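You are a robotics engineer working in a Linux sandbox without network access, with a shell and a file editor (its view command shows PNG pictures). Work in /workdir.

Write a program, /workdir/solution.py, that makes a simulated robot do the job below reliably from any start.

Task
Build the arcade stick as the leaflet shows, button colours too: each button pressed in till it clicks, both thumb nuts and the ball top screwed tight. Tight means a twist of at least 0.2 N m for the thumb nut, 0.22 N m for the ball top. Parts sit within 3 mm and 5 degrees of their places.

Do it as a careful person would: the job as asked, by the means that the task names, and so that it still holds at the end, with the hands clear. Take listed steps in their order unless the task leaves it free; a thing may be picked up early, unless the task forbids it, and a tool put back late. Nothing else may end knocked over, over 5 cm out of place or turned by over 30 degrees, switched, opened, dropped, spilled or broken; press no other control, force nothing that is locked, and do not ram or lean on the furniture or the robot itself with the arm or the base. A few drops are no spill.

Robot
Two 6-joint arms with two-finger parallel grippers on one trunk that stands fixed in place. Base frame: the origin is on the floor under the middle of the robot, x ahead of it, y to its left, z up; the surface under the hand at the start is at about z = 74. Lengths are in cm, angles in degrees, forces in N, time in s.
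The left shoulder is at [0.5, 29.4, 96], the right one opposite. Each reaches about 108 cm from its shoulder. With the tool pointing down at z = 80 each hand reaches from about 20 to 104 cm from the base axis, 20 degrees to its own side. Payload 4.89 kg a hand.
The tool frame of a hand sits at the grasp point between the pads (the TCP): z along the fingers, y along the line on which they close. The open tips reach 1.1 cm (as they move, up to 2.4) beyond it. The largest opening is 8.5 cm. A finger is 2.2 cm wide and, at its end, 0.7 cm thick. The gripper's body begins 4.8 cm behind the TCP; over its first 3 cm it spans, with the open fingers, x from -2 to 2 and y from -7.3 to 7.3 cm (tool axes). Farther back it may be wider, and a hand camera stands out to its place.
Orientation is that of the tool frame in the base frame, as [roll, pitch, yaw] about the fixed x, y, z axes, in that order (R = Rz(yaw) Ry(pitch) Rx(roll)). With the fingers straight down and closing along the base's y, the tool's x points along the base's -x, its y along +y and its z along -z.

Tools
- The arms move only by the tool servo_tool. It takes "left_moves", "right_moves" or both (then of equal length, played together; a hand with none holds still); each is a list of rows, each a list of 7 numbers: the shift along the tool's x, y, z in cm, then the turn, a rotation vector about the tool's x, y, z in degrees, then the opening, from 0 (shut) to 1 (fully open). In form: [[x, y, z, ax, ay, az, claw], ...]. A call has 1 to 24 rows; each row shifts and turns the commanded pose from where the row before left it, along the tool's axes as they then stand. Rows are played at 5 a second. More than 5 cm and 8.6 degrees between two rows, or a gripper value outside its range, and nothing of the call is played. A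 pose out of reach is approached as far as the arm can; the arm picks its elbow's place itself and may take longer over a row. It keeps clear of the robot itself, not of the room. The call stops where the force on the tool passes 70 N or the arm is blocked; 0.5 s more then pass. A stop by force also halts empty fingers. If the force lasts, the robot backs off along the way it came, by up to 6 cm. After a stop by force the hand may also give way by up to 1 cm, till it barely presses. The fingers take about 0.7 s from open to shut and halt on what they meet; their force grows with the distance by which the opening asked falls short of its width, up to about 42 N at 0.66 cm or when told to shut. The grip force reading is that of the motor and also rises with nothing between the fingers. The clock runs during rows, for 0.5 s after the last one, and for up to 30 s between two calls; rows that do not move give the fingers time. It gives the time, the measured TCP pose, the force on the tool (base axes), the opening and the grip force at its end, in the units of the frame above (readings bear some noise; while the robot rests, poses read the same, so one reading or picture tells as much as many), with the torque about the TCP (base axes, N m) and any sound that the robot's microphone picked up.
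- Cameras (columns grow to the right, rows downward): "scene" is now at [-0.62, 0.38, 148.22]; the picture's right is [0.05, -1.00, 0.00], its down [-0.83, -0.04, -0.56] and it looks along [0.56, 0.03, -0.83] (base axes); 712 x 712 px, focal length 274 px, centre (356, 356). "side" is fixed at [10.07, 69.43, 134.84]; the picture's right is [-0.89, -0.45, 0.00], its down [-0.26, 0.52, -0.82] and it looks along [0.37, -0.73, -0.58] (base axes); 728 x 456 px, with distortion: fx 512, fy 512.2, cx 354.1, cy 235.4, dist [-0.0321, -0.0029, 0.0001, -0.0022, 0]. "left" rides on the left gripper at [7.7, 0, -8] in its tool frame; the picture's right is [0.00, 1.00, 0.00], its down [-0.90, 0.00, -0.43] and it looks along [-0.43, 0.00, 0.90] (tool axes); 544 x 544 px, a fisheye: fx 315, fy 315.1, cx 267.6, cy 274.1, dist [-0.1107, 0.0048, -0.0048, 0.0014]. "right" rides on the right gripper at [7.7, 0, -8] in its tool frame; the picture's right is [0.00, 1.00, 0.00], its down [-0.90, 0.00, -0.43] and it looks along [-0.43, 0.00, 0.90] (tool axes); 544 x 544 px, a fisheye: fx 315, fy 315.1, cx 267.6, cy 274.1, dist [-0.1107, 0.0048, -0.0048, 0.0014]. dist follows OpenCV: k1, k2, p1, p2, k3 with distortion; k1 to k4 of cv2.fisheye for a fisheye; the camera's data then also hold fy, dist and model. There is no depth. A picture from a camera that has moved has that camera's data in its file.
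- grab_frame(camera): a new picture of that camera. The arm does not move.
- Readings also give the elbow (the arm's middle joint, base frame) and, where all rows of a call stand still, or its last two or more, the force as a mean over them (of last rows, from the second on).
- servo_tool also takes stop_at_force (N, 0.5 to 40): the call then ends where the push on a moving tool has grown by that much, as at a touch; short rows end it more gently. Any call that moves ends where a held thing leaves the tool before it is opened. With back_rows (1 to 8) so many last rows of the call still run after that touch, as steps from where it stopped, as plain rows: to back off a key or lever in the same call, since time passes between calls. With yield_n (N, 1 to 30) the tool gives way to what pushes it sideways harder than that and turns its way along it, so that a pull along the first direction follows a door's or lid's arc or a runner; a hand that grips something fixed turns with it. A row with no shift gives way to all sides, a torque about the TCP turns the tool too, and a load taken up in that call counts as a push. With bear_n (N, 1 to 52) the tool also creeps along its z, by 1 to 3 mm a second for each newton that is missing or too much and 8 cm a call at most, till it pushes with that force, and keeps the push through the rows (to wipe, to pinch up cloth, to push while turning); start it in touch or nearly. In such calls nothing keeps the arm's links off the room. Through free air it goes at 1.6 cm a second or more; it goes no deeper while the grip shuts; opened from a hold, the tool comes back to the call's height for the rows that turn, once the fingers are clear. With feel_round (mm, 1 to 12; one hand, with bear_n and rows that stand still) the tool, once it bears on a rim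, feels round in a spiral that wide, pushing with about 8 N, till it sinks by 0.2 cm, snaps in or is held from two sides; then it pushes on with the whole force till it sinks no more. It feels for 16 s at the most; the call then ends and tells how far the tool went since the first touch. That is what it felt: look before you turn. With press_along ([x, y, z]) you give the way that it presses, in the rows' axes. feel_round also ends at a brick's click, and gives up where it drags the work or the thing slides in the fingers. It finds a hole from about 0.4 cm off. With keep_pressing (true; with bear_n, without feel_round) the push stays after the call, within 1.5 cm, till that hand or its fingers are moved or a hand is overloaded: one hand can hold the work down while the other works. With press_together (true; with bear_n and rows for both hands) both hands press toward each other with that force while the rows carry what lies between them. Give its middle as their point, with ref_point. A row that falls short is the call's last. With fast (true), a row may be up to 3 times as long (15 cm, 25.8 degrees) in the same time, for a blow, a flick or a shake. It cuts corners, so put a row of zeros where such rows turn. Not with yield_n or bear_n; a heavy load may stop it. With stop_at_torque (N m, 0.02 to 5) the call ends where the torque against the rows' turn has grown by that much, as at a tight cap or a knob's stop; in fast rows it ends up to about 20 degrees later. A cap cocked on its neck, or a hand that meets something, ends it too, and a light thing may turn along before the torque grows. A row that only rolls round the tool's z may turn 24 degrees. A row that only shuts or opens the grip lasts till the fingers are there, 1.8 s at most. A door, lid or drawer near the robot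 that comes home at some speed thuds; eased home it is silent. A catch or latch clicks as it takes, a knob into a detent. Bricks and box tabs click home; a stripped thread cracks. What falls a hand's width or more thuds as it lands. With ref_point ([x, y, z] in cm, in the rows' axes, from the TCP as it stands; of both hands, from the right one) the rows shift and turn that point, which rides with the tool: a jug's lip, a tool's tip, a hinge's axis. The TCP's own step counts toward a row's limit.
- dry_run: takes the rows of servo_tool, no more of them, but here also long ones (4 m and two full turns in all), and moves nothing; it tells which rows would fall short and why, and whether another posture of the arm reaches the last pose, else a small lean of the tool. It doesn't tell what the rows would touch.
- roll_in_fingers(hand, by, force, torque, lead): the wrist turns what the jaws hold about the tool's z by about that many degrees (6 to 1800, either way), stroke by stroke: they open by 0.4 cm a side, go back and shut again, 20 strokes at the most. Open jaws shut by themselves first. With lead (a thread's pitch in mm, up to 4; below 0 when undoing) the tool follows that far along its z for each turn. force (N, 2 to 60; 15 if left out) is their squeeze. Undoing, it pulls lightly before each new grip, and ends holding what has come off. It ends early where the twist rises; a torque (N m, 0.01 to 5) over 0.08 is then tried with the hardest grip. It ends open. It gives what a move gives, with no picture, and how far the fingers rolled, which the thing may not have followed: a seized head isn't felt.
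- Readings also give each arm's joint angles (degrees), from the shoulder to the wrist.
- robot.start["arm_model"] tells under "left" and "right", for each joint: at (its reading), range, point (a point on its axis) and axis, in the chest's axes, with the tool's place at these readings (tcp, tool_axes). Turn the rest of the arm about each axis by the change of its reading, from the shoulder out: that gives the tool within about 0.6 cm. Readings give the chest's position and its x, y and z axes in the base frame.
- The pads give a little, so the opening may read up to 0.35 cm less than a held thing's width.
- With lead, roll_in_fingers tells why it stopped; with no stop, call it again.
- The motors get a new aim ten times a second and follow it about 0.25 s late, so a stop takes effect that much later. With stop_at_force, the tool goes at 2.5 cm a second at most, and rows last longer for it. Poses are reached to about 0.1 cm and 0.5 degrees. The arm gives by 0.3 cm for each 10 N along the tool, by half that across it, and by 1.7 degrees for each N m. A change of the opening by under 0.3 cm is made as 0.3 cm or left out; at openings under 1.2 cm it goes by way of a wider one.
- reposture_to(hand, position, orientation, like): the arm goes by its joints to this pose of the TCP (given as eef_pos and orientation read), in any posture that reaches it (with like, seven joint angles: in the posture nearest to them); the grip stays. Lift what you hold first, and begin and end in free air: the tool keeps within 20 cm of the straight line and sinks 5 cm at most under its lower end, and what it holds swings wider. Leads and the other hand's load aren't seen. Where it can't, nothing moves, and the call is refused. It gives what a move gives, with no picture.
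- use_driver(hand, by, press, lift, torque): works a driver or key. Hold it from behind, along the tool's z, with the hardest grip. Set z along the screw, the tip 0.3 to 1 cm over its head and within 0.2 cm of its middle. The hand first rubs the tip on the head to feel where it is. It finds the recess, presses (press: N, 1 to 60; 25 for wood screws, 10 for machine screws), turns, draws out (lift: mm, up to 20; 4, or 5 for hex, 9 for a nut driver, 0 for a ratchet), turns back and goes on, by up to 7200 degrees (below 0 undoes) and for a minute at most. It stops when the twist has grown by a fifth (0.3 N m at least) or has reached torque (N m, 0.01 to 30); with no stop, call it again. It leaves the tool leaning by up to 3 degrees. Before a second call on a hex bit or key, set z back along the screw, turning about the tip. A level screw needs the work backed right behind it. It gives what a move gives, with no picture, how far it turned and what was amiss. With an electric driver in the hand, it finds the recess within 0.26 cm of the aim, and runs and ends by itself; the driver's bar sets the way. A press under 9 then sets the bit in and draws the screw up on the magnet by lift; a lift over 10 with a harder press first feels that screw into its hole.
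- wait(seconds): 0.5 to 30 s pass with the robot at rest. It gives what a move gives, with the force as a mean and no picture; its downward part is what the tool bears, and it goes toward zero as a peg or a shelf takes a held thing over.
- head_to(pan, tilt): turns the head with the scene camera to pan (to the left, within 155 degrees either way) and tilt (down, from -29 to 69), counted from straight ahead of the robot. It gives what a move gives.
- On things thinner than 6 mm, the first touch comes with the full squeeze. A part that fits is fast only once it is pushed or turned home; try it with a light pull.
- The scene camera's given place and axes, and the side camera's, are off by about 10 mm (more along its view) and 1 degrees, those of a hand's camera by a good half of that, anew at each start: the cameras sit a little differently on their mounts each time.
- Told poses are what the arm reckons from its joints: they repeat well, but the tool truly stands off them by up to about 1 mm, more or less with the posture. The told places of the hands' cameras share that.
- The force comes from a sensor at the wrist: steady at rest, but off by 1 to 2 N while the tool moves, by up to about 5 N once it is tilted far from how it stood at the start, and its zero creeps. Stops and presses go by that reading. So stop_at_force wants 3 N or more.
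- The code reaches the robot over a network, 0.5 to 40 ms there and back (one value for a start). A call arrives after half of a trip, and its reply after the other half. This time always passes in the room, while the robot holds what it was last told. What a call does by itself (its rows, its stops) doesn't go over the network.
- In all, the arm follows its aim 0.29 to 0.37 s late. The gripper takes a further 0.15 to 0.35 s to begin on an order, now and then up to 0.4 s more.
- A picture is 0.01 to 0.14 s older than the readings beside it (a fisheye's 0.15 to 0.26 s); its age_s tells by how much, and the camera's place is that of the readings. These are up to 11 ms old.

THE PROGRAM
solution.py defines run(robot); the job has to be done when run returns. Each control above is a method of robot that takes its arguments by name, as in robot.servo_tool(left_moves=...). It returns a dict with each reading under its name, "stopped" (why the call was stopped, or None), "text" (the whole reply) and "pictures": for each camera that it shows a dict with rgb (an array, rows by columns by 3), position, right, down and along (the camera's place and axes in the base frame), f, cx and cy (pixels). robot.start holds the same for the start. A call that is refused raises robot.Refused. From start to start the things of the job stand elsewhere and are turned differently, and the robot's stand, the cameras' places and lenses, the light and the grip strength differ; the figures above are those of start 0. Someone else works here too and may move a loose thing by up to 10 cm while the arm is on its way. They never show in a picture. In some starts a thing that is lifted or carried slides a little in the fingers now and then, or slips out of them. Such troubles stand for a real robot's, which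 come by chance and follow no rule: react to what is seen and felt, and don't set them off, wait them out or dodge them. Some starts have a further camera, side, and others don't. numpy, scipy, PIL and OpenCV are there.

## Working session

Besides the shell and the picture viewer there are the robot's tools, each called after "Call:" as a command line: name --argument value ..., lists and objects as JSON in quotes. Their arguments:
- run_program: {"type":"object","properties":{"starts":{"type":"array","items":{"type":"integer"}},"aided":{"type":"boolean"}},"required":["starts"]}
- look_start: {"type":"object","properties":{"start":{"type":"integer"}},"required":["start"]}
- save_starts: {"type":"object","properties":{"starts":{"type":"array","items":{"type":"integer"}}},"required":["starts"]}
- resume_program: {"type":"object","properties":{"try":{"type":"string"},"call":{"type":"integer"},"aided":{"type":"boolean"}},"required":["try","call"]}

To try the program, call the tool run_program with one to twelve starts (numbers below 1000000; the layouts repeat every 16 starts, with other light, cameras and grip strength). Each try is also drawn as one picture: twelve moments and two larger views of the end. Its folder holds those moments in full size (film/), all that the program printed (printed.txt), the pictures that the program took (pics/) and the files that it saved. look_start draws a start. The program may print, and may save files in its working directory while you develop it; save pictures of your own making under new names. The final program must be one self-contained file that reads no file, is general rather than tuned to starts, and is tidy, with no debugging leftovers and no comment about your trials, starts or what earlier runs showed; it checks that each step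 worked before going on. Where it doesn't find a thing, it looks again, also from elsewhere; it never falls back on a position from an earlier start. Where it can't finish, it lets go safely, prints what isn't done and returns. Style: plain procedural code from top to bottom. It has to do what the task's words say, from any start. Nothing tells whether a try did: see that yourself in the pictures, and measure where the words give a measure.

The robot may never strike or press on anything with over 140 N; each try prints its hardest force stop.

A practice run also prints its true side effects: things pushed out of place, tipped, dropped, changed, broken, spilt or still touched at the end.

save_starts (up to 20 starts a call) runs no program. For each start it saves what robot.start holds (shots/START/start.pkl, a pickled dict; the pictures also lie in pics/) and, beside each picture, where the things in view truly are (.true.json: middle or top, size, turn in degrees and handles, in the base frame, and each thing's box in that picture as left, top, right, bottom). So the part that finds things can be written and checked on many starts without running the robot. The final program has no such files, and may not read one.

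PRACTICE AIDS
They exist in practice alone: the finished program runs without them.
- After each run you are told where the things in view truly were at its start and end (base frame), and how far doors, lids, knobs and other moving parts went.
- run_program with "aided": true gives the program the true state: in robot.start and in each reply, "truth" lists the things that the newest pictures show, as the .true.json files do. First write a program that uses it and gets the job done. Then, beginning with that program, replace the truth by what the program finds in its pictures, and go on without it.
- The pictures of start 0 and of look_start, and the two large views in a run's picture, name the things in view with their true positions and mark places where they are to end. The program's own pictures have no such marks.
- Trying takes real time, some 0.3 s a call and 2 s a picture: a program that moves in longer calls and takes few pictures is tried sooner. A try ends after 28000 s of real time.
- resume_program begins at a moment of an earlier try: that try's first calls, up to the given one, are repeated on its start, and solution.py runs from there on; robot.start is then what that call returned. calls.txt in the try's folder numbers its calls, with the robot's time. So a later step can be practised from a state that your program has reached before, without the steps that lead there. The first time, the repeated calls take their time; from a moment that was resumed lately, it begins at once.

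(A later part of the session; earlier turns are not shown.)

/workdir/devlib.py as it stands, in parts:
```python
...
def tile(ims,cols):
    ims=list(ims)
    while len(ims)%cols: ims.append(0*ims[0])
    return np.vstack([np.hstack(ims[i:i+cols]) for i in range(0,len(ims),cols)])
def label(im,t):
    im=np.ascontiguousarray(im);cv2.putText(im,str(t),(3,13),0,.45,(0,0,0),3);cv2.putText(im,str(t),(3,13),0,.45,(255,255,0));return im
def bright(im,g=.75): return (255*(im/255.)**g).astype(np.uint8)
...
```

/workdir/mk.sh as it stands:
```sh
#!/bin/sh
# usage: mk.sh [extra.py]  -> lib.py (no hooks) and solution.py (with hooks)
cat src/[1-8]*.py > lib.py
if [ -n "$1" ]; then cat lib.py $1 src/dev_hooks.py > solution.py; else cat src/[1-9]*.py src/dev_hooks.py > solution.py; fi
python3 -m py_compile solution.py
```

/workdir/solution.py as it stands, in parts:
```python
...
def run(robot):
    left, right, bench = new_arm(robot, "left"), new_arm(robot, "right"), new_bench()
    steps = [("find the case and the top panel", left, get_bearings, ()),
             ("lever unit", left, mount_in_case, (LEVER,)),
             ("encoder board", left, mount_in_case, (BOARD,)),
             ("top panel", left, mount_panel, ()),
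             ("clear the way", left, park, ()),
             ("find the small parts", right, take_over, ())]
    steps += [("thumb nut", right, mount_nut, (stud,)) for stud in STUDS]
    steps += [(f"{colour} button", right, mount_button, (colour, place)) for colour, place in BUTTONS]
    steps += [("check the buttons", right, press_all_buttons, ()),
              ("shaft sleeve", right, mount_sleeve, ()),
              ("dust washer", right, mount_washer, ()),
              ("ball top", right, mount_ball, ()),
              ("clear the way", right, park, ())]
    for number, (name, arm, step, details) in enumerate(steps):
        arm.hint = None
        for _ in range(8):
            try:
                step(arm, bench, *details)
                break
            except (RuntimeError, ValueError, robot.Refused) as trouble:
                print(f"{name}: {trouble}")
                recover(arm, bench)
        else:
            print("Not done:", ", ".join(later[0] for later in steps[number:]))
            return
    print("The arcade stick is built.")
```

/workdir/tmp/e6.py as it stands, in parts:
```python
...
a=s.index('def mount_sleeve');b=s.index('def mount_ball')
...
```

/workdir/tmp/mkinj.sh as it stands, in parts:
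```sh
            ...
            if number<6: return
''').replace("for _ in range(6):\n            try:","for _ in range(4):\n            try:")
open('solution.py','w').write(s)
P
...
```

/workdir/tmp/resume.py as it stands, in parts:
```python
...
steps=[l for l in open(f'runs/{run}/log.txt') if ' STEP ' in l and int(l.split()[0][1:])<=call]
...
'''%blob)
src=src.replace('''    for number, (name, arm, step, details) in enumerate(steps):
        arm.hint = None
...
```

View /workdir/tmp/a.png

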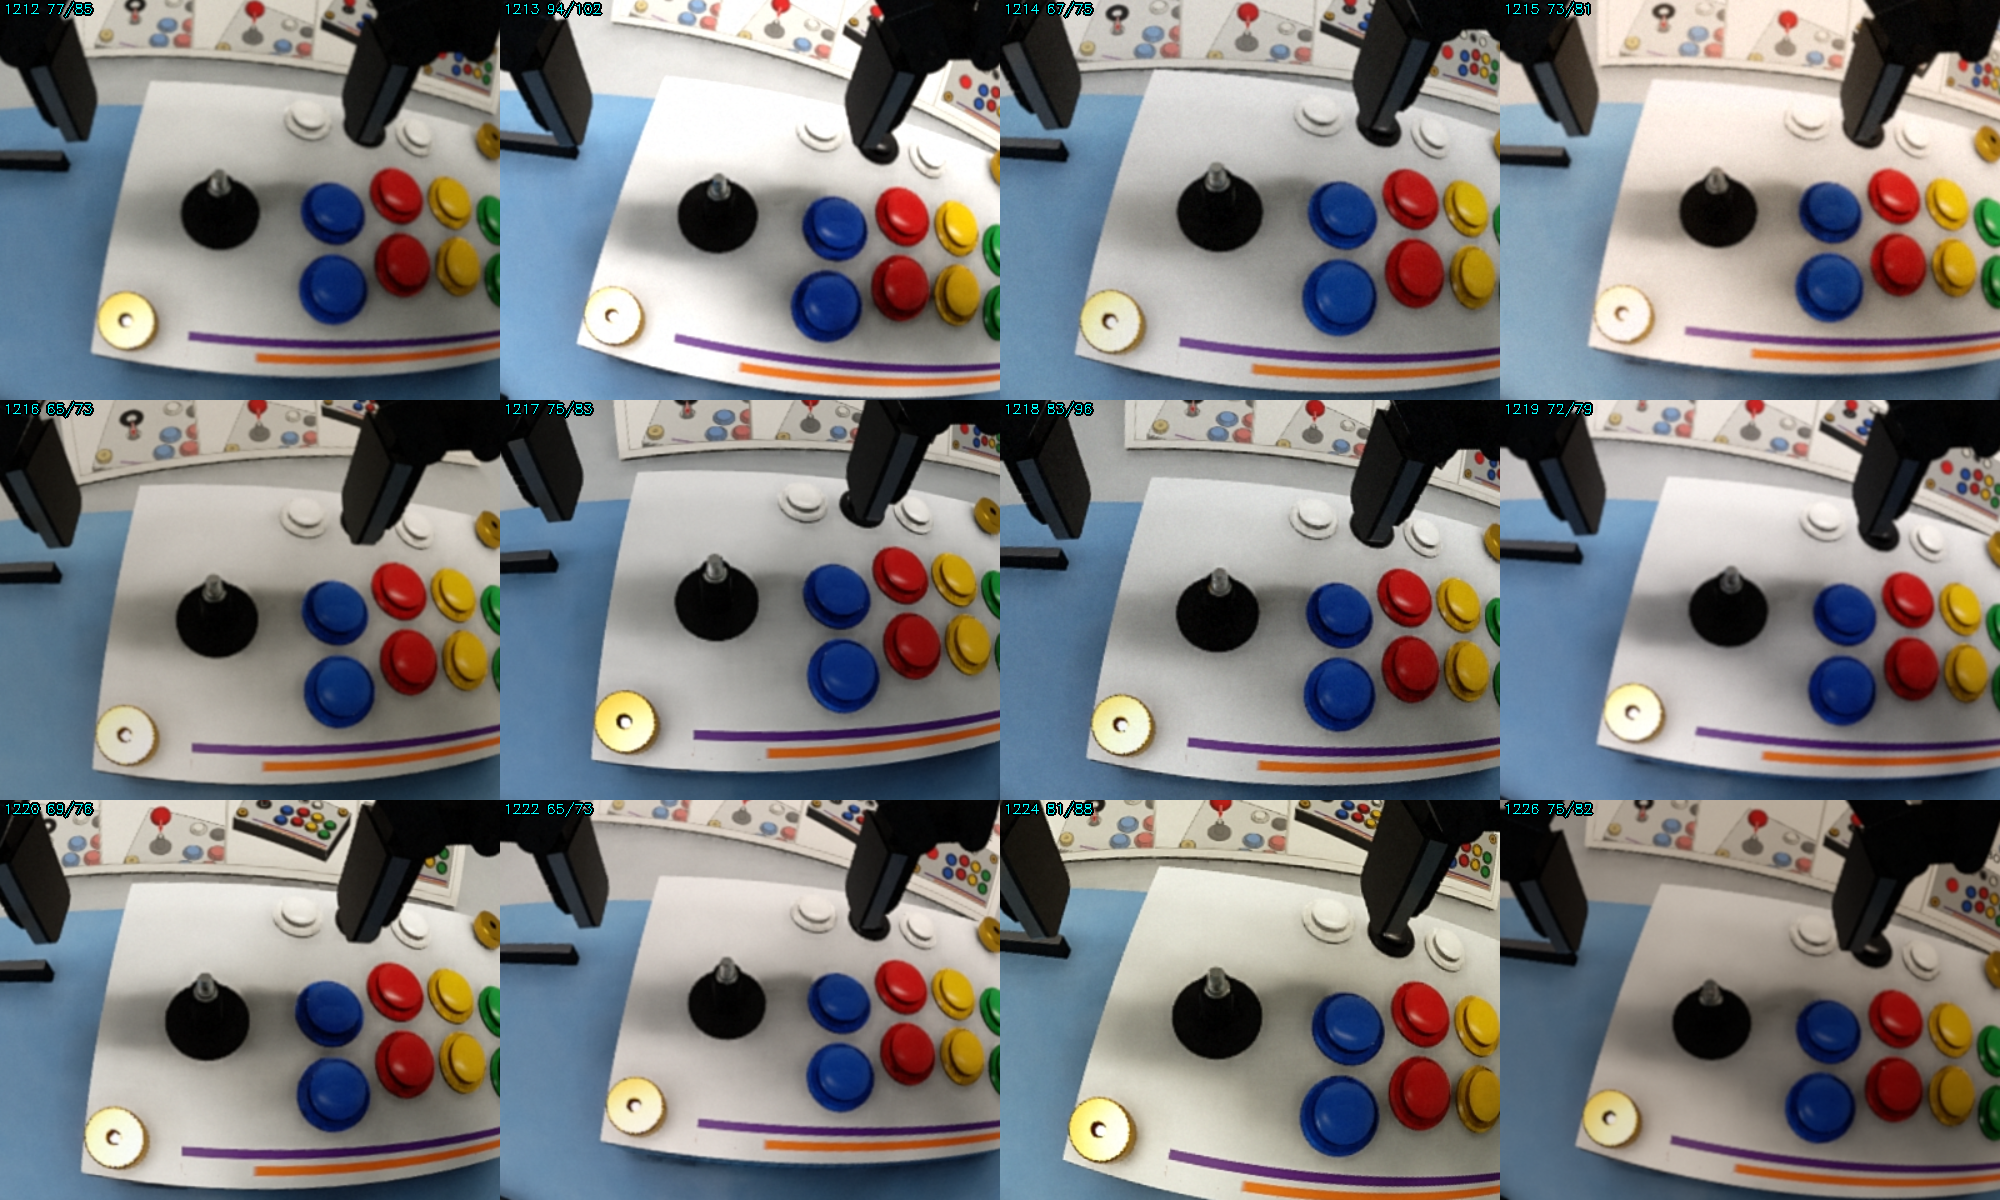

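Call:
run_program --starts '[3205,3207,3209,3211,4811,4805,4807,4809,4802,4812]'

```text
start 3205: the program ran to its end; ended at 1470 s after 640 calls; force stops 0; side effects: none; picture: runs/040_start3205/film.png
truly, at the start (base frame, cm): encoder board middle [48.0, 7.0, 75.2], turned -93.0 degrees; lever unit middle [50.0, 19.5, 78.6], turned -90.0 degrees; top panel middle [61.5, 35.5, 76.6], turned 0.0 degrees; shaft sleeve middle [54.7, 10.4, 76.2], turned 63.0 degrees; dust washer middle [54.2, -21.5, 75.7], turned -90.0 degrees; thumb nut middle [49.1, -1.0, 75.3], turned 57.0 degrees; thumb nut middle [42.6, 4.5, 74.8], turned -88.0 degrees; ball top middle [44.7, -14.8, 76.3], turned 122.0 degrees; blue arcade button middle [66.6, -15.0, 76.0], turned -90.0 degrees; blue arcade button middle [47.7, -25.5, 76.0], turned 140.0 degrees; red arcade button middle [70.1, -5.9, 76.0], turned -178.0 degrees; red arcade button middle [52.1, -14.6, 76.0], turned 103.0 degrees; yellow arcade button middle [82.2, -22.5, 75.4], turned 136.0 degrees; yellow arcade button middle [60.4, -8.5, 76.0], turned -90.0 degrees; green arcade button middle [66.6, -21.5, 76.0], turned -90.0 degrees; green arcade button middle [76.1, -12.0, 76.0], turned 103.0 degrees
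truly, at the end (base frame, cm): encoder board middle [66.0, 6.1, 76.4], turned -90.0 degrees; lever unit middle [65.5, 17.5, 79.3], turned -89.0 degrees; top panel middle [66.0, 10.0, 79.5], turned -91.0 degrees; shaft sleeve middle [65.5, 17.5, 80.8], turned 55.0 degrees; dust washer middle [65.5, 17.5, 79.8], turned -101.0 degrees; thumb nut middle [59.7, 20.8, 80.4], turned -1.0 degrees; thumb nut middle [72.3, -0.8, 80.4], turned -156.0 degrees; ball top middle [65.5, 17.5, 84.0], turned -150.0 degrees; blue arcade button middle [66.0, 11.8, 79.1], turned -100.0 degrees; blue arcade button middle [62.1, 11.8, 79.1], turned 136.0 degrees; red arcade button middle [67.4, 8.0, 79.1], turned 99.0 degrees; red arcade button middle [63.5, 8.0, 79.1], turned 80.0 degrees; yellow arcade button middle [63.4, 4.2, 79.1], turned 134.0 degrees; yellow arcade button middle [67.3, 4.2, 79.1], turned -136.0 degrees; green arcade button middle [62.6, 0.4, 79.1], turned -99.0 degrees; green arcade button middle [66.5, 0.4, 79.1], turned 93.0 degrees
The arcade stick is built.

start 3207: the program ran to its end; ended at 1468 s after 641 calls; force stops 0; side effects: none; picture: runs/040_start3207/film.png
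truly, at the start (base frame, cm): encoder board middle [32.1, 9.7, 75.2], turned 56.0 degrees; lever unit middle [31.0, 21.5, 78.6], turned 99.0 degrees; top panel middle [41.5, 35.5, 76.6], turned 0.0 degrees; shaft sleeve middle [23.8, -10.4, 76.2], turned -66.0 degrees; dust washer middle [34.2, -21.5, 75.7], turned -90.0 degrees; thumb nut middle [33.4, -3.6, 75.3], turned 71.0 degrees; thumb nut middle [25.5, -4.5, 75.3], turned 42.0 degrees; ball top middle [28.0, -15.0, 76.6], turned -90.0 degrees; blue arcade button middle [46.6, -15.0, 76.0], turned -90.0 degrees; blue arcade button middle [25.4, -20.7, 76.0], turned -118.0 degrees; red arcade button middle [53.8, -5.6, 76.0], turned 5.0 degrees; red arcade button middle [40.4, -15.0, 76.0], turned -90.0 degrees; yellow arcade button middle [61.5, -21.5, 75.4], turned 149.0 degrees; yellow arcade button middle [40.9, -6.5, 76.0], turned -154.0 degrees; green arcade button middle [46.6, -21.5, 76.0], turned -90.0 degrees; green arcade button middle [52.8, -15.0, 76.0], turned -90.0 degrees
truly, at the end (base frame, cm): encoder board middle [46.0, 6.0, 76.4], turned -90.0 degrees; lever unit middle [45.5, 17.5, 79.3], turned 91.0 degrees; top panel middle [46.0, 10.0, 79.5], turned -90.0 degrees; shaft sleeve middle [45.5, 17.5, 80.8], turned -106.0 degrees; dust washer middle [45.4, 17.4, 79.8], turned -104.0 degrees; thumb nut middle [39.7, 20.8, 80.4], turned 13.0 degrees; thumb nut middle [52.3, -0.8, 80.4], turned -38.0 degrees; ball top middle [45.5, 17.5, 84.0], turned -3.0 degrees; blue arcade button middle [42.1, 11.8, 79.1], turned -112.0 degrees; blue arcade button middle [46.0, 11.8, 79.1], turned -153.0 degrees; red arcade button middle [47.3, 7.9, 79.1], turned -82.0 degrees; red arcade button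 middle [43.4, 8.0, 79.1], turned -112.0 degrees; yellow arcade button middle [43.4, 4.2, 79.1], turned 135.0 degrees; yellow arcade button middle [47.3, 4.1, 79.1], turned 126.0 degrees; green arcade button middle [42.6, 0.4, 79.1], turned -99.0 degrees; green arcade button middle [46.5, 0.4, 79.1], turned -111.0 degrees
The arcade stick is built.

start 3209: the program ran to its end; ended at 1436 s after 624 calls; force stops 0; side effects: none; picture: runs/040_start3209/film.png
truly, at the start (base frame, cm): encoder board middle [37.0, -0.4, 75.2], turned 160.0 degrees; lever unit middle [32.7, 16.9, 78.6], turned -89.0 degrees; top panel middle [46.5, 30.5, 76.6], turned 0.0 degrees; shaft sleeve middle [33.0, -13.5, 76.2], turned -90.0 degrees; dust washer middle [39.2, -26.5, 75.7], turned -90.0 degrees; thumb nut middle [40.0, -15.2, 75.3], turned -106.0 degrees; thumb nut middle [37.4, -6.8, 75.3], turned -134.0 degrees; ball top middle [28.9, -17.9, 76.3], turned -25.0 degrees; blue arcade button middle [51.6, -20.0, 76.0], turned -90.0 degrees; blue arcade button middle [34.4, -32.9, 76.0], turned -67.0 degrees; red arcade button middle [57.8, -13.5, 76.0], turned -90.0 degrees; red arcade button middle [39.0, -20.6, 76.0], turned -27.0 degrees; yellow arcade button middle [53.3, -34.7, 76.0], turned -90.0 degrees; yellow arcade button middle [45.4, -13.5, 76.0], turned -90.0 degrees; green arcade button middle [51.6, -26.5, 76.0], turned -90.0 degrees; green arcade button middle [59.4, -19.9, 76.0], turned -3.0 degrees
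truly, at the end (base frame, cm): encoder board middle [51.0, 1.0, 76.4], turned -90.0 degrees; lever unit middle [50.5, 12.6, 79.3], turned -89.0 degrees; top panel middle [51.0, 5.0, 79.5], turned -91.0 degrees; shaft sleeve middle [50.5, 12.5, 80.8], turned -117.0 degrees; dust washer middle [50.5, 12.5, 79.8], turned -90.0 degrees; thumb nut middle [57.3, -5.8, 80.4], turned -163.0 degrees; thumb nut middle [44.7, 15.9, 80.4], turned 169.0 degrees; ball top middle [50.5, 12.6, 84.0], turned 78.0 degrees; blue arcade button middle [51.0, 6.8, 79.1], turned -100.0 degrees; blue arcade button middle [47.1, 6.9, 79.1], turned -57.0 degrees; red arcade button middle [52.4, 3.0, 79.1], turned -46.0 degrees; red arcade button middle [48.5, 3.1, 79.1], turned -31.0 degrees; yellow arcade button middle [48.5, -0.7, 79.1], turned -83.0 degrees; yellow arcade button middle [52.4, -0.8, 79.1], turned -141.0 degrees; green arcade button middle [51.5, -4.6, 79.1], turned -90.0 degrees; green arcade button middle [47.6, -4.5, 79.1], turned -9.0 degrees
The arcade stick is built.

start 3211: the program ran to its end; ended at 430 s after 247 calls; force stops 0; side effects: none; picture: runs/040_start3211/film.png
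truly, at the start (base frame, cm): encoder board middle [40.0, 8.5, 75.2], turned -90.0 degrees; lever unit middle [38.8, 20.2, 78.6], turned 20.0 degrees; top panel middle [51.5, 35.5, 76.6], turned 0.0 degrees; shaft sleeve middle [33.8, -14.1, 76.2], turned 132.0 degrees; dust washer middle [44.2, -21.5, 75.7], turned -90.0 degrees; thumb nut middle [37.6, -12.7, 75.3], turned 175.0 degrees; thumb nut middle [34.2, 10.1, 75.3], turned 127.0 degrees; ball top middle [43.5, -14.0, 76.3], turned 80.0 degrees; blue arcade button middle [56.6, -15.0, 76.0], turned -90.0 degrees; blue arcade button middle [37.6, -28.2, 76.0], turned 172.0 degrees; red arcade button middle [64.3, -6.8, 76.0], turned 131.0 degrees; red arcade button middle [49.3, -14.1, 76.0], turned 138.0 degrees; yellow arcade button middle [67.6, -23.3, 75.7], turned -154.0 degrees; yellow arcade button middle [43.6, -1.9, 76.0], turned -111.0 degrees; green arcade button middle [56.6, -21.5, 76.0], turned -90.0 degrees; green arcade button middle [62.8, -15.0, 76.0], turned -90.0 degrees
truly, at the end (base frame, cm): encoder board middle [44.1, 3.4, 76.4], turned -45.0 degrees; lever unit middle [55.5, 17.5, 79.3], turned 0.0 degrees; top panel middle [51.5, 35.5, 76.6], turned 0.0 degrees; shaft sleeve middle [33.8, -14.1, 76.2], turned 132.0 degrees; dust washer middle [44.2, -21.5, 75.7], turned -90.0 degrees; thumb nut middle [37.6, -12.7, 75.3], turned 175.0 degrees; thumb nut middle [34.2, 10.1, 75.3], turned 127.0 degrees; ball top middle [43.5, -14.0, 76.3], turned 80.0 degrees; blue arcade button middle [56.6, -15.0, 76.0], turned -90.0 degrees; blue arcade button middle [37.6, -28.2, 76.0], turned 172.0 degrees; red arcade button middle [64.3, -6.8, 76.0], turned 131.0 degrees; red arcade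 button middle [49.3, -14.1, 76.0], turned 138.0 degrees; yellow arcade button middle [67.6, -23.3, 75.7], turned -154.0 degrees; yellow arcade button middle [43.6, -1.9, 76.0], turned -111.0 degrees; green arcade button middle [56.6, -21.5, 76.0], turned -90.0 degrees; green arcade button middle [62.8, -15.0, 76.0], turned -90.0 degrees
encoder board: the encoder board slipped out of the fingers
encoder board: the encoder board slipped out of the fingers
encoder board: the encoder board was not found
encoder board: the encoder board was not found
encoder board: the encoder board was not found
encoder board: the encoder board was not found
encoder board: the encoder board was not found
encoder board: the encoder board was not found
Not done: encoder board, top panel, clear the way, find the small parts, thumb nut, thumb nut, white button, black button, white button, blue button, red button, yellow button, green button, blue button, red button, yellow button, green button, check the buttons, shaft sleeve, dust washer, ball top, clear the way

start 4811: the program ran to its end; ended at 1525 s after 692 calls; force stops 0; side effects: none; picture: runs/040_start4811/film.png
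truly, at the start (base frame, cm): encoder board middle [40.0, 8.5, 75.2], turned -90.0 degrees; lever unit middle [38.8, 20.2, 78.6], turned 20.0 degrees; top panel middle [51.5, 35.5, 76.6], turned 0.0 degrees; shaft sleeve middle [33.8, -14.1, 76.2], turned 132.0 degrees; dust washer middle [44.2, -21.5, 75.7], turned -90.0 degrees; thumb nut middle [37.6, -12.7, 75.3], turned 174.0 degrees; thumb nut middle [34.2, 10.1, 75.3], turned 127.0 degrees; ball top middle [43.5, -14.0, 76.3], turned 80.0 degrees; blue arcade button middle [56.6, -15.0, 76.0], turned -90.0 degrees; blue arcade button middle [37.6, -28.2, 76.0], turned 172.0 degrees; red arcade button middle [64.3, -6.8, 76.0], turned 131.0 degrees; red arcade button middle [49.3, -14.1, 76.0], turned 138.0 degrees; yellow arcade button middle [67.6, -23.3, 75.7], turned -154.0 degrees; yellow arcade button middle [43.6, -1.9, 76.0], turned -112.0 degrees; green arcade button middle [56.6, -21.5, 76.0], turned -90.0 degrees; green arcade button middle [62.8, -15.0, 76.0], turned -90.0 degrees
truly, at the end (base frame, cm): encoder board middle [56.0, 6.0, 76.4], turned -90.0 degrees; lever unit middle [55.5, 17.5, 79.3], turned 91.0 degrees; top panel middle [56.0, 10.0, 79.5], turned -91.0 degrees; shaft sleeve middle [55.5, 17.5, 80.8], turned 117.0 degrees; dust washer middle [55.5, 17.6, 79.8], turned -101.0 degrees; thumb nut middle [62.3, -0.8, 80.4], turned 120.0 degrees; thumb nut middle [49.7, 20.8, 80.4], turned 46.0 degrees; ball top middle [55.5, 17.5, 84.0], turned 176.0 degrees; blue arcade button middle [56.0, 11.8, 79.1], turned -102.0 degrees; blue arcade button middle [52.1, 11.8, 79.1], turned 167.0 degrees; red arcade button middle [53.5, 8.0, 79.1], turned 160.0 degrees; red arcade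 button middle [57.4, 8.0, 79.1], turned 115.0 degrees; yellow arcade button middle [53.5, 4.2, 79.1], turned -103.0 degrees; yellow arcade button middle [57.4, 4.2, 79.1], turned -141.0 degrees; green arcade button middle [56.5, 0.4, 79.1], turned -99.0 degrees; green arcade button middle [52.6, 0.4, 79.1], turned -99.0 degrees
thumb nut: a finger met something beside the thumb nut
The arcade stick is built.

start 4805: the program ran to its end; ended at 1491 s after 660 calls; force stops 0; side effects: none; picture: runs/040_start4805/film.png
truly, at the start (base frame, cm): encoder board middle [48.0, 7.0, 75.2], turned -93.0 degrees; lever unit middle [50.0, 19.5, 78.6], turned -90.0 degrees; top panel middle [61.5, 35.5, 76.6], turned 0.0 degrees; shaft sleeve middle [54.7, 10.4, 76.2], turned 63.0 degrees; dust washer middle [54.2, -21.5, 75.7], turned -90.0 degrees; thumb nut middle [49.1, -1.0, 75.3], turned 57.0 degrees; thumb nut middle [42.6, 4.5, 74.8], turned -88.0 degrees; ball top middle [44.7, -14.8, 76.3], turned 122.0 degrees; blue arcade button middle [66.6, -15.0, 76.0], turned -90.0 degrees; blue arcade button middle [47.7, -25.5, 76.0], turned 140.0 degrees; red arcade button middle [70.1, -5.9, 76.0], turned -178.0 degrees; red arcade button middle [52.1, -14.6, 76.0], turned 103.0 degrees; yellow arcade button middle [82.2, -22.5, 75.4], turned 136.0 degrees; yellow arcade button middle [60.4, -8.5, 76.0], turned -90.0 degrees; green arcade button middle [66.6, -21.5, 76.0], turned -90.0 degrees; green arcade button middle [76.1, -12.0, 76.0], turned 103.0 degrees
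truly, at the end (base frame, cm): encoder board middle [66.0, 6.0, 76.4], turned -90.0 degrees; lever unit middle [65.5, 17.5, 79.3], turned -89.0 degrees; top panel middle [66.0, 10.0, 79.5], turned -90.0 degrees; shaft sleeve middle [65.5, 17.5, 80.8], turned 51.0 degrees; dust washer middle [65.5, 17.5, 79.8], turned -104.0 degrees; thumb nut middle [72.3, -0.8, 80.4], turned 3.0 degrees; thumb nut middle [59.7, 20.8, 80.4], turned -150.0 degrees; ball top middle [65.5, 17.5, 84.0], turned -150.0 degrees; blue arcade button middle [66.0, 11.8, 79.1], turned -100.0 degrees; blue arcade button middle [62.1, 11.8, 79.1], turned 135.0 degrees; red arcade button middle [67.4, 8.0, 79.1], turned 98.0 degrees; red arcade button middle [63.5, 8.0, 79.1], turned 80.0 degrees; yellow arcade button middle [63.4, 4.2, 79.1], turned 134.0 degrees; yellow arcade button middle [67.3, 4.2, 79.1], turned -133.0 degrees; green arcade button middle [62.6, 0.4, 79.1], turned -100.0 degrees; green arcade button middle [66.5, 0.4, 79.1], turned 93.0 degrees
encoder board: the fingers did not shut on the encoder board
The arcade stick is built.

start 4807: the program ran to its end; ended at 1465 s after 628 calls; force stops 0; side effects: none; picture: runs/040_start4807/film.png
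truly, at the start (base frame, cm): encoder board middle [32.1, 9.7, 75.2], turned 56.0 degrees; lever unit middle [31.0, 21.5, 78.6], turned 99.0 degrees; top panel middle [41.5, 35.5, 76.6], turned 0.0 degrees; shaft sleeve middle [23.8, -10.4, 76.2], turned -65.0 degrees; dust washer middle [34.2, -21.5, 75.7], turned -90.0 degrees; thumb nut middle [33.4, -3.6, 75.3], turned 71.0 degrees; thumb nut middle [25.5, -4.5, 75.3], turned 43.0 degrees; ball top middle [28.0, -15.0, 76.6], turned -90.0 degrees; blue arcade button middle [46.6, -15.0, 76.0], turned -90.0 degrees; blue arcade button middle [25.4, -20.7, 76.0], turned -118.0 degrees; red arcade button middle [53.8, -5.6, 76.0], turned 5.0 degrees; red arcade button middle [40.4, -15.0, 76.0], turned -90.0 degrees; yellow arcade button middle [61.5, -21.4, 75.4], turned 149.0 degrees; yellow arcade button middle [40.9, -6.5, 76.0], turned -154.0 degrees; green arcade button middle [46.6, -21.5, 76.0], turned -90.0 degrees; green arcade button middle [52.8, -15.0, 76.0], turned -90.0 degrees
truly, at the end (base frame, cm): encoder board middle [46.0, 6.0, 76.4], turned -90.0 degrees; lever unit middle [45.5, 17.5, 79.3], turned 91.0 degrees; top panel middle [45.9, 10.0, 79.5], turned -90.0 degrees; shaft sleeve middle [45.4, 17.5, 80.8], turned -106.0 degrees; dust washer middle [45.4, 17.6, 79.8], turned -103.0 degrees; thumb nut middle [39.6, 20.8, 80.4], turned 10.0 degrees; thumb nut middle [52.3, -0.8, 80.4], turned -21.0 degrees; ball top middle [45.5, 17.5, 84.0], turned -6.0 degrees; blue arcade button middle [42.0, 11.8, 79.1], turned -111.0 degrees; blue arcade button middle [45.9, 11.8, 79.1], turned -151.0 degrees; red arcade button middle [47.3, 8.0, 79.1], turned -79.0 degrees; red arcade button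 middle [43.4, 8.0, 79.1], turned -111.0 degrees; yellow arcade button middle [43.4, 4.2, 79.1], turned 135.0 degrees; yellow arcade button middle [47.3, 4.2, 79.1], turned 126.0 degrees; green arcade button middle [42.6, 0.4, 79.1], turned -101.0 degrees; green arcade button middle [46.5, 0.4, 79.1], turned -111.0 degrees
The arcade stick is built.

start 4809: the program ran to its end; ended at 1455 s after 623 calls; force stops 0; side effects: none; picture: runs/040_start4809/film.png
truly, at the start (base frame, cm): encoder board middle [37.0, -0.4, 75.2], turned 160.0 degrees; lever unit middle [32.7, 16.9, 78.6], turned -89.0 degrees; top panel middle [46.5, 30.5, 76.6], turned 0.0 degrees; shaft sleeve middle [33.0, -13.5, 76.2], turned -90.0 degrees; dust washer middle [39.2, -26.5, 75.7], turned -90.0 degrees; thumb nut middle [40.0, -15.2, 75.3], turned -106.0 degrees; thumb nut middle [37.4, -6.8, 75.3], turned -134.0 degrees; ball top middle [28.9, -17.9, 76.3], turned -25.0 degrees; blue arcade button middle [51.6, -20.0, 76.0], turned -90.0 degrees; blue arcade button middle [34.4, -32.9, 76.0], turned -67.0 degrees; red arcade button middle [57.8, -13.5, 76.0], turned -90.0 degrees; red arcade button middle [39.0, -20.6, 76.0], turned -27.0 degrees; yellow arcade button middle [53.3, -34.7, 76.0], turned -90.0 degrees; yellow arcade button middle [45.4, -13.5, 76.0], turned -90.0 degrees; green arcade button middle [51.6, -26.5, 76.0], turned -90.0 degrees; green arcade button middle [59.4, -19.9, 76.0], turned -3.0 degrees
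truly, at the end (base frame, cm): encoder board middle [51.0, 1.0, 76.4], turned -90.0 degrees; lever unit middle [50.5, 12.5, 79.3], turned -89.0 degrees; top panel middle [51.0, 5.0, 79.5], turned -90.0 degrees; shaft sleeve middle [50.4, 12.5, 80.8], turned -98.0 degrees; dust washer middle [50.4, 12.5, 79.8], turned -90.0 degrees; thumb nut middle [57.3, -5.8, 80.4], turned -164.0 degrees; thumb nut middle [44.7, 15.8, 80.4], turned 167.0 degrees; ball top middle [50.5, 12.5, 84.0], turned 71.0 degrees; blue arcade button middle [51.0, 6.8, 79.1], turned -99.0 degrees; blue arcade button middle [47.1, 6.8, 79.1], turned -59.0 degrees; red arcade button middle [52.4, 3.0, 79.1], turned -138.0 degrees; red arcade button middle [48.5, 3.0, 79.1], turned -61.0 degrees; yellow arcade button middle [48.4, -0.8, 79.1], turned -82.0 degrees; yellow arcade button middle [52.3, -0.8, 79.1], turned -136.0 degrees; green arcade button middle [51.5, -4.6, 79.1], turned -91.0 degrees; green arcade button middle [47.6, -4.6, 79.1], turned -10.0 degrees
The arcade stick is built.

start 4802: the program ran to its end; ended at 1729 s after 759 calls; force stops 0; side effects: none; picture: runs/040_start4802/film.png
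truly, at the start (base frame, cm): encoder board middle [43.5, 9.0, 75.2], turned -110.0 degrees; lever unit middle [43.3, 21.3, 78.6], turned 75.0 degrees; top panel middle [51.5, 35.5, 76.6], turned 0.0 degrees; shaft sleeve middle [31.9, -12.0, 74.6], turned -86.0 degrees; dust washer middle [44.2, -21.5, 75.7], turned -90.0 degrees; thumb nut middle [32.9, -6.3, 75.0], turned 36.0 degrees; thumb nut middle [37.0, -1.0, 75.3], turned -90.0 degrees; ball top middle [34.4, -20.1, 76.3], turned -110.0 degrees; blue arcade button middle [45.4, -15.0, 76.0], turned 88.0 degrees; blue arcade button middle [41.9, -31.2, 75.7], turned 172.0 degrees; red arcade button middle [60.9, -11.7, 76.0], turned 163.0 degrees; red arcade button middle [34.7, 6.2, 76.0], turned -167.0 degrees; yellow arcade button middle [68.8, -28.0, 75.6], turned -125.0 degrees; yellow arcade button middle [48.6, -6.8, 76.0], turned -95.0 degrees; green arcade button middle [56.6, -18.8, 76.0], turned -15.0 degrees; green arcade button middle [54.0, -12.8, 76.0], turned -117.0 degrees
truly, at the end (base frame, cm): encoder board middle [56.1, 6.1, 76.4], turned -90.0 degrees; lever unit middle [55.5, 17.5, 79.3], turned 91.0 degrees; top panel middle [56.0, 10.0, 79.5], turned -90.0 degrees; shaft sleeve middle [55.5, 17.6, 80.8], turned -115.0 degrees; dust washer middle [55.6, 17.6, 79.8], turned -104.0 degrees; thumb nut middle [62.3, -0.8, 80.4], turned 42.0 degrees; thumb nut middle [49.7, 20.8, 80.4], turned -158.0 degrees; ball top middle [55.5, 17.5, 84.0], turned 148.0 degrees; blue arcade button middle [56.0, 11.8, 79.1], turned 63.0 degrees; blue arcade button middle [52.1, 11.8, 79.1], turned -138.0 degrees; red arcade button middle [53.5, 8.0, 79.1], turned 143.0 degrees; red arcade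 button middle [57.4, 8.0, 79.1], turned 148.0 degrees; yellow arcade button middle [53.4, 4.2, 79.1], turned 58.0 degrees; yellow arcade button middle [57.3, 4.2, 79.1], turned -146.0 degrees; green arcade button middle [52.6, 0.4, 79.1], turned -30.0 degrees; green arcade button middle [56.5, 0.4, 79.1], turned -136.0 degrees
The arcade stick is built.

start 4812: the program ran to its end; ended at 1524 s after 678 calls; force stops 0; side effects: none; picture: runs/040_start4812/film.png
truly, at the start (base frame, cm): encoder board middle [40.0, 8.5, 75.2], turned -90.0 degrees; lever unit middle [37.0, 18.3, 78.6], turned -69.0 degrees; top panel middle [51.5, 35.5, 76.6], turned 0.0 degrees; shaft sleeve middle [32.8, 9.4, 75.6], turned 115.0 degrees; dust washer middle [44.2, -21.5, 75.7], turned -90.0 degrees; thumb nut middle [33.0, -7.5, 75.0], turned 164.0 degrees; thumb nut middle [38.8, 1.5, 75.3], turned 175.0 degrees; ball top middle [34.8, -13.1, 76.3], turned -109.0 degrees; blue arcade button middle [56.6, -15.0, 76.0], turned -90.0 degrees; blue arcade button middle [31.2, -20.0, 75.6], turned -96.0 degrees; red arcade button middle [64.3, -6.0, 76.0], turned 156.0 degrees; red arcade button middle [50.4, -15.0, 76.0], turned -90.0 degrees; yellow arcade button middle [72.3, -21.0, 75.4], turned -122.0 degrees; yellow arcade button middle [49.8, -6.6, 76.0], turned -99.0 degrees; green arcade button middle [56.6, -21.5, 76.0], turned -90.0 degrees; green arcade button middle [65.7, -13.0, 76.0], turned 60.0 degrees
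truly, at the end (base frame, cm): encoder board middle [56.0, 6.0, 76.4], turned -90.0 degrees; lever unit middle [55.5, 17.5, 79.3], turned -89.0 degrees; top panel middle [56.0, 10.0, 79.5], turned -91.0 degrees; shaft sleeve middle [55.5, 17.5, 80.8], turned 80.0 degrees; dust washer middle [55.5, 17.5, 79.8], turned -101.0 degrees; thumb nut middle [62.3, -0.8, 80.4], turned -179.0 degrees; thumb nut middle [49.7, 20.8, 80.4], turned 106.0 degrees; ball top middle [55.5, 17.5, 84.0], turned -4.0 degrees; blue arcade button middle [52.1, 11.8, 79.1], turned -101.0 degrees; blue arcade button middle [56.0, 11.8, 79.1], turned -46.0 degrees; red arcade button middle [53.5, 8.0, 79.1], turned -165.0 degrees; red arcade button middle [57.4, 8.0, 79.1], turned -108.0 degrees; yellow arcade button middle [53.5, 4.2, 79.1], turned -134.0 degrees; yellow arcade button middle [57.4, 4.2, 79.1], turned -172.0 degrees; green arcade button middle [56.5, 0.4, 79.1], turned -98.0 degrees; green arcade button middle [52.6, 0.4, 79.1], turned 44.0 degrees
The arcade stick is built.
```

```bash
cd /workdir; md5sum solution.py tmp/final_a.py runs/040_start3211/solution.py; sed -n '80,135p' runs/040_start3211/calls.txt | tr '\n' ';'; echo; ls runs/040_start3211/pics/*.png | sed 's/.*pics\///' | head -50 | tr '\n' ' '
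```

```text
9818893a0083b12200e240a1876476d2  solution.py
9818893a0083b12200e240a1876476d2  tmp/final_a.py
9818893a0083b12200e240a1876476d2  runs/040_start3211/solution.py
80 104.8 s servo_tool;81 104.9 s grab_frame;82 107.5 s servo_tool;83 107.5 s grab_frame;84 108.5 s dry_run;85 110.9 s servo_tool;86 115.0 s servo_tool;87 117.1 s servo_tool;88 117.5 s dry_run;89 120.9 s servo_tool;90 122.3 s servo_tool;91 123.5 s servo_tool;92 123.6 s dry_run;93 126.4 s servo_tool;94 126.5 s grab_frame;95 129.1 s servo_tool;96 129.1 s grab_frame;97 159.2 s dry_run;98 162.2 s servo_tool;99 162.2 s grab_frame;100 162.6 s dry_run;101 164.7 s servo_tool;102 164.7 s grab_frame;103 165.1 s dry_run;104 166.9 s servo_tool;105 167.0 s grab_frame;106 167.3 s dry_run;107 169.2 s servo_tool;108 169.2 s grab_frame;109 169.6 s dry_run;110 172.4 s servo_tool;111 172.5 s grab_frame;112 172.8 s dry_run;113 174.4 s servo_tool;114 174.4 s grab_frame;115 174.8 s dry_run;116 177.6 s servo_tool;117 177.7 s grab_frame;118 178.0 s dry_run;119 179.9 s servo_tool;120 179.9 s grab_frame;121 182.5 s servo_tool;122 182.6 s grab_frame;123 212.6 s dry_run;124 215.7 s servo_tool;125 215.7 s grab_frame;126 216.1 s dry_run;127 218.1 s servo_tool;128 218.1 s grab_frame;129 218.5 s dry_run;130 220.3 s servo_tool;131 220.4 s grab_frame;132 220.7 s dry_run;133 222.5 s servo_tool;134 222.5 s grab_frame;135 222.9 s dry_run;
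000_left.png 000_right.png 000_scene.png 000_side.png 003_left.png 010_left.png 012_left.png 015_left.png 017_left.png 020_left.png 031_left.png 034_left.png 038_left.png 041_left.png 043_left.png 052_left.png 054_left.png 070_left.png 074_left.png 077_left.png 079_left.png 092_left.png 095_left.png 098_left.png 101_left.png 114_left.png 117_left.png 121_left.png 124_left.png 127_left.png 131_left.png 134_left.png 137_left.png 140_left.png 144_left.png 146_left.png 150_left.png 153_left.png 156_left.png 159_left.png 163_left.png 166_left.png 169_left.png 172_left.png 174_left.png 178_left.png 181_left.png 184_left.png 187_left.png 190_left.png 
```

View /workdir/runs/040_start3211/film.png

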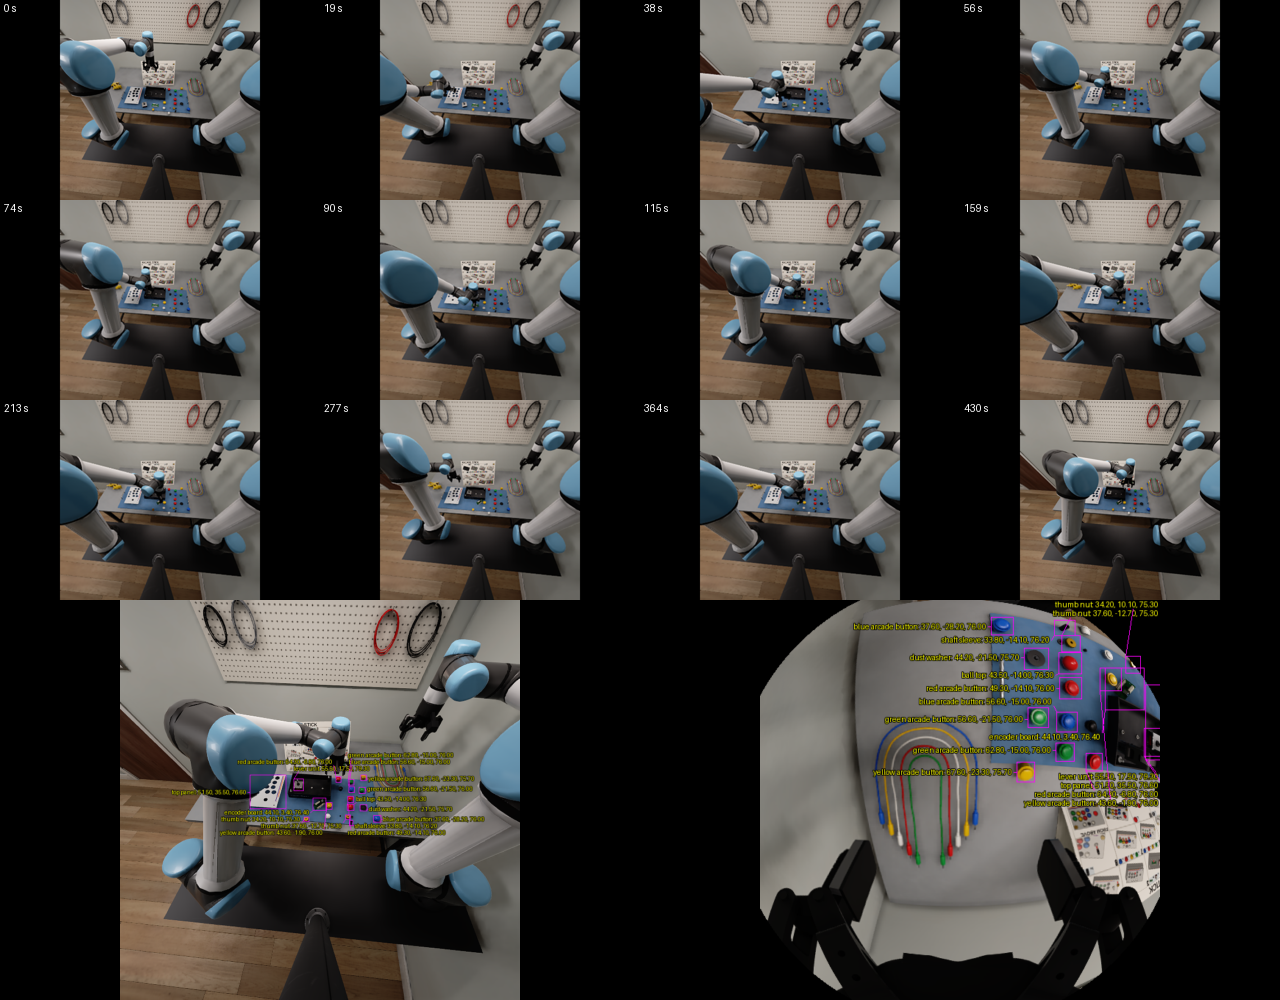

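```bash
cd /workdir; cat > tmp/v.py <<'E'
import sys,cv2,numpy as np
from devlib import tile,label,bright
d=sys.argv[1]
ims=[label(cv2.resize(bright(np.ascontiguousarray(cv2.imread('%s/pics/%s_left.png'%(d,n))[::-1,::-1][60:460,70:470])),None,fx=1.25,fy=1.25),n) for n in sys.argv[2:]]
cv2.imwrite('tmp/a.png',tile(ims,4))
E
./py tmp/v.py runs/040_start3211 077 079 092 095 098 101 114 117; sed -n '68,82p' runs/040_start3211/calls.txt | tr '\n' ';'
```

```text
68 85.7 s servo_tool;69 90.0 s servo_tool;70 92.0 s servo_tool;71 94.6 s servo_tool;72 95.8 s servo_tool;73 97.1 s servo_tool;74 97.1 s dry_run;75 99.0 s servo_tool;76 99.0 s grab_frame;77 101.6 s servo_tool;78 101.7 s grab_frame;79 103.6 s dry_run;80 104.8 s servo_tool;81 104.9 s grab_frame;82 107.5 s servo_tool;
```

View /workdir/tmp/a.png

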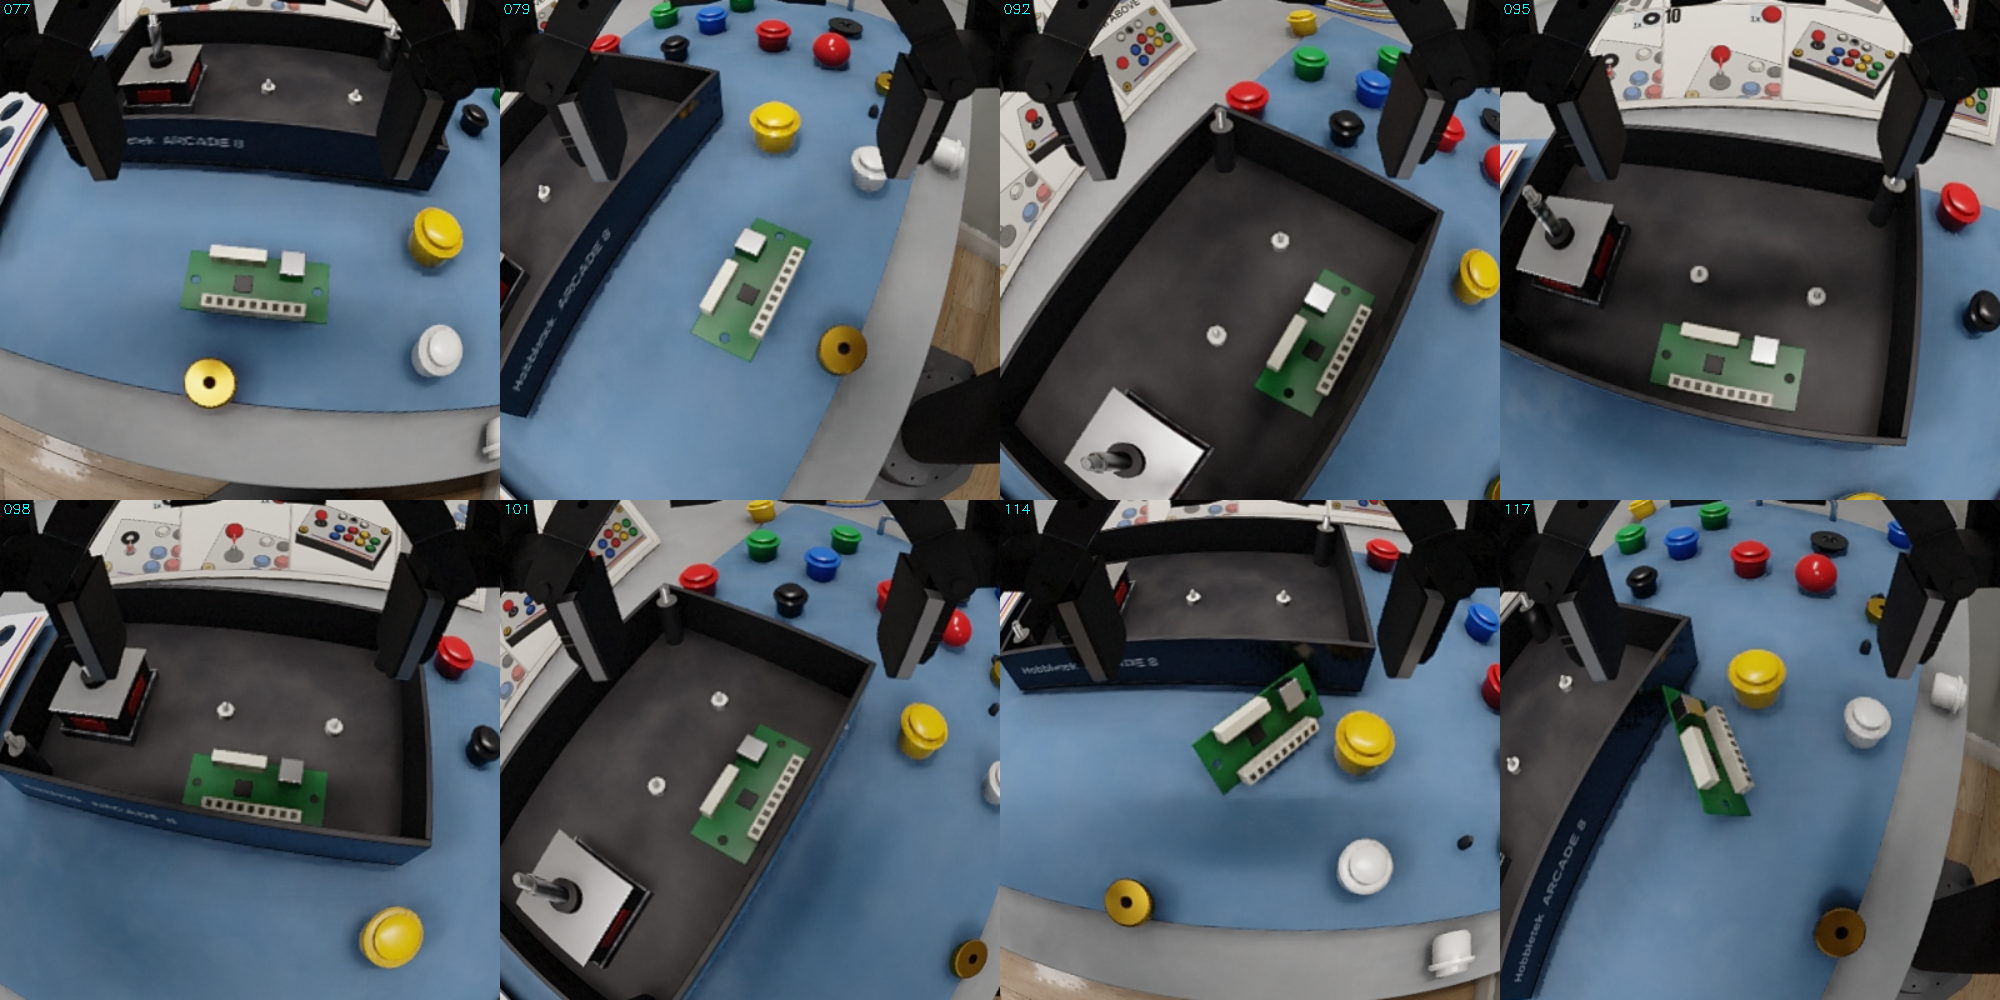

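```bash
cd /workdir; cp -r src src_bak23; cat > tmp/mkshort.sh <<'E'
./mk.sh; python3 - <<'P'
s=open('solution.py').read()
a="in enumerate(steps):"
assert s.count(a)==1
s=s.replace(a,"in enumerate(steps[:3]):").replace("for _ in range(8):\n            try:","for _ in range(4):\n            try:")
open('solution.py','w').write(s)
P
E
sh tmp/mkshort.sh; cat tmp/inject.py; cat tmp/resume.py; cat tmp/plan1.py tmp/plan2.py
```

```text
# ---- dev only: drops parts on purpose, to practise the recovery
_carry=carry; _I={}
def carry(arm,bench,target):
    name=arm.held.shape.name
    caller=_sys._getframe(1).f_code.co_name
    if _I['todo'].get(name,0)>0 and caller!='put_down' and _I['rng'].random()<_I['p'].get(name,1):
        _I['todo'][name]-=1
        real=globals()['play']
        def dropping(arm,poses,**o):
            globals()['play']=real
            k=int(_I['rng'].integers(min(3,len(poses)-2),len(poses)-1))
            rows=rows_for(arm.aim,(poses+[poses[-1]]*3)[:k+3],arm.claw)
            for r in rows[k:]: r[6]=min(1,(arm.held.width+1.0)/8.5)
            for i in range(0,len(rows),24): arm.reply=arm.robot.servo_tool(**{arm.side+'_moves':rows[i:i+24]})
            arm.aim=(poses+[poses[-1]]*3)[k+2]
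            print('DROP',name,k,len(poses),poses[k].pos.round(1))
            set_gap(arm,0); arm.held.width+=9
            check_grip(arm)
        globals()['play']=dropping
    return _carry(arm,bench,target)
_run2=run
def run(robot):
    _I['rng']=np.random.default_rng(int(abs(robot.start['pictures']['scene']['position'][0])*1e5)%100000)
    _I['todo'],_I['p']=plan(_I['rng'])
    _run2(robot)
# usage: resume.py RUNDIR CALL [hintx hinty] -> appends a resume preamble to solution.py
import sys,pickle,base64,re
sys.path.insert(0,'/workdir')
run,call=sys.argv[1],int(sys.argv[2])
import lib,__main__
f=open(f'runs/{run}/states.pk','rb'); S=[]
while True:
    try: S.append(pickle.load(f))
    except EOFError: break
s=[x for x in S if x['call']<=call][-1]
steps=[l for l in open(f'runs/{run}/log.txt') if ' STEP ' in l and int(l.split()[0][1:])<=call]
print(s['call'],s['step'],steps[-1].strip())
b=s['bench']; a=s['arm']
hint=(b.hints[-1] if b.hints else None) if hasattr(b,'hints') else a.get('hint')
a['hint']=hint; a['held']=None
names={'mount_in_case':None}
n=len(b.fitted)
if s['step']=='mount_in_case': idx=1 if n==2 else 2
elif s['step']=='mount_panel': idx=3
elif s['step']=='take_over': idx=5
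elif s['step']=='mount_sleeve': idx=20
elif s['step']=='mount_washer': idx=21
elif s['step']=='mount_ball' or s['step']=='screw_on' and n>10: idx=22
else: idx=6+n-3
stop=int(sys.argv[3]) if len(sys.argv)>3 else 1
blob=base64.b64encode(pickle.dumps((b,a))).decode()
src=open('solution.py').read()
src=src.replace('''    left, right, bench = new_arm(robot, "left"), new_arm(robot, "right"), new_bench()
''','''    import pickle,base64
    bench,_a=pickle.loads(base64.b64decode("%s"))
    left=right=SimpleNamespace(robot=robot,reply=robot.start,**_a)
'''%blob)
src=src.replace('''    for number, (name, arm, step, details) in enumerate(steps):
        arm.hint = None
''','''    steps=steps[%d:%d]
    for number, (name, arm, step, details) in enumerate(steps):
        if number: arm.hint = None
'''%(idx,idx+stop))
open('solution.py','w').write(src)
print('resume at call',s['call'],'step',idx,'hint',hint)
def plan(rng): return {['lever unit','encoder board','top panel'][int(rng.integers(3))]:1},{}
def take_over(arm,bench): raise KeyboardInterrupt
_run3=run
def run(robot):
    try: _run3(robot)
    except KeyboardInterrupt: print('END')
def plan(rng):
    todo={'thumb nut':1,'small button':1,'button':2,'sleeve':1,'washer':1,'ball top':1}
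    todo[['lever unit','encoder board','encoder board','top panel'][int(rng.integers(4))]]=1
    return todo,{'thumb nut':.3,'small button':.2,'button':.2,'sleeve':.5,'washer':.5,'ball top':.5}
```

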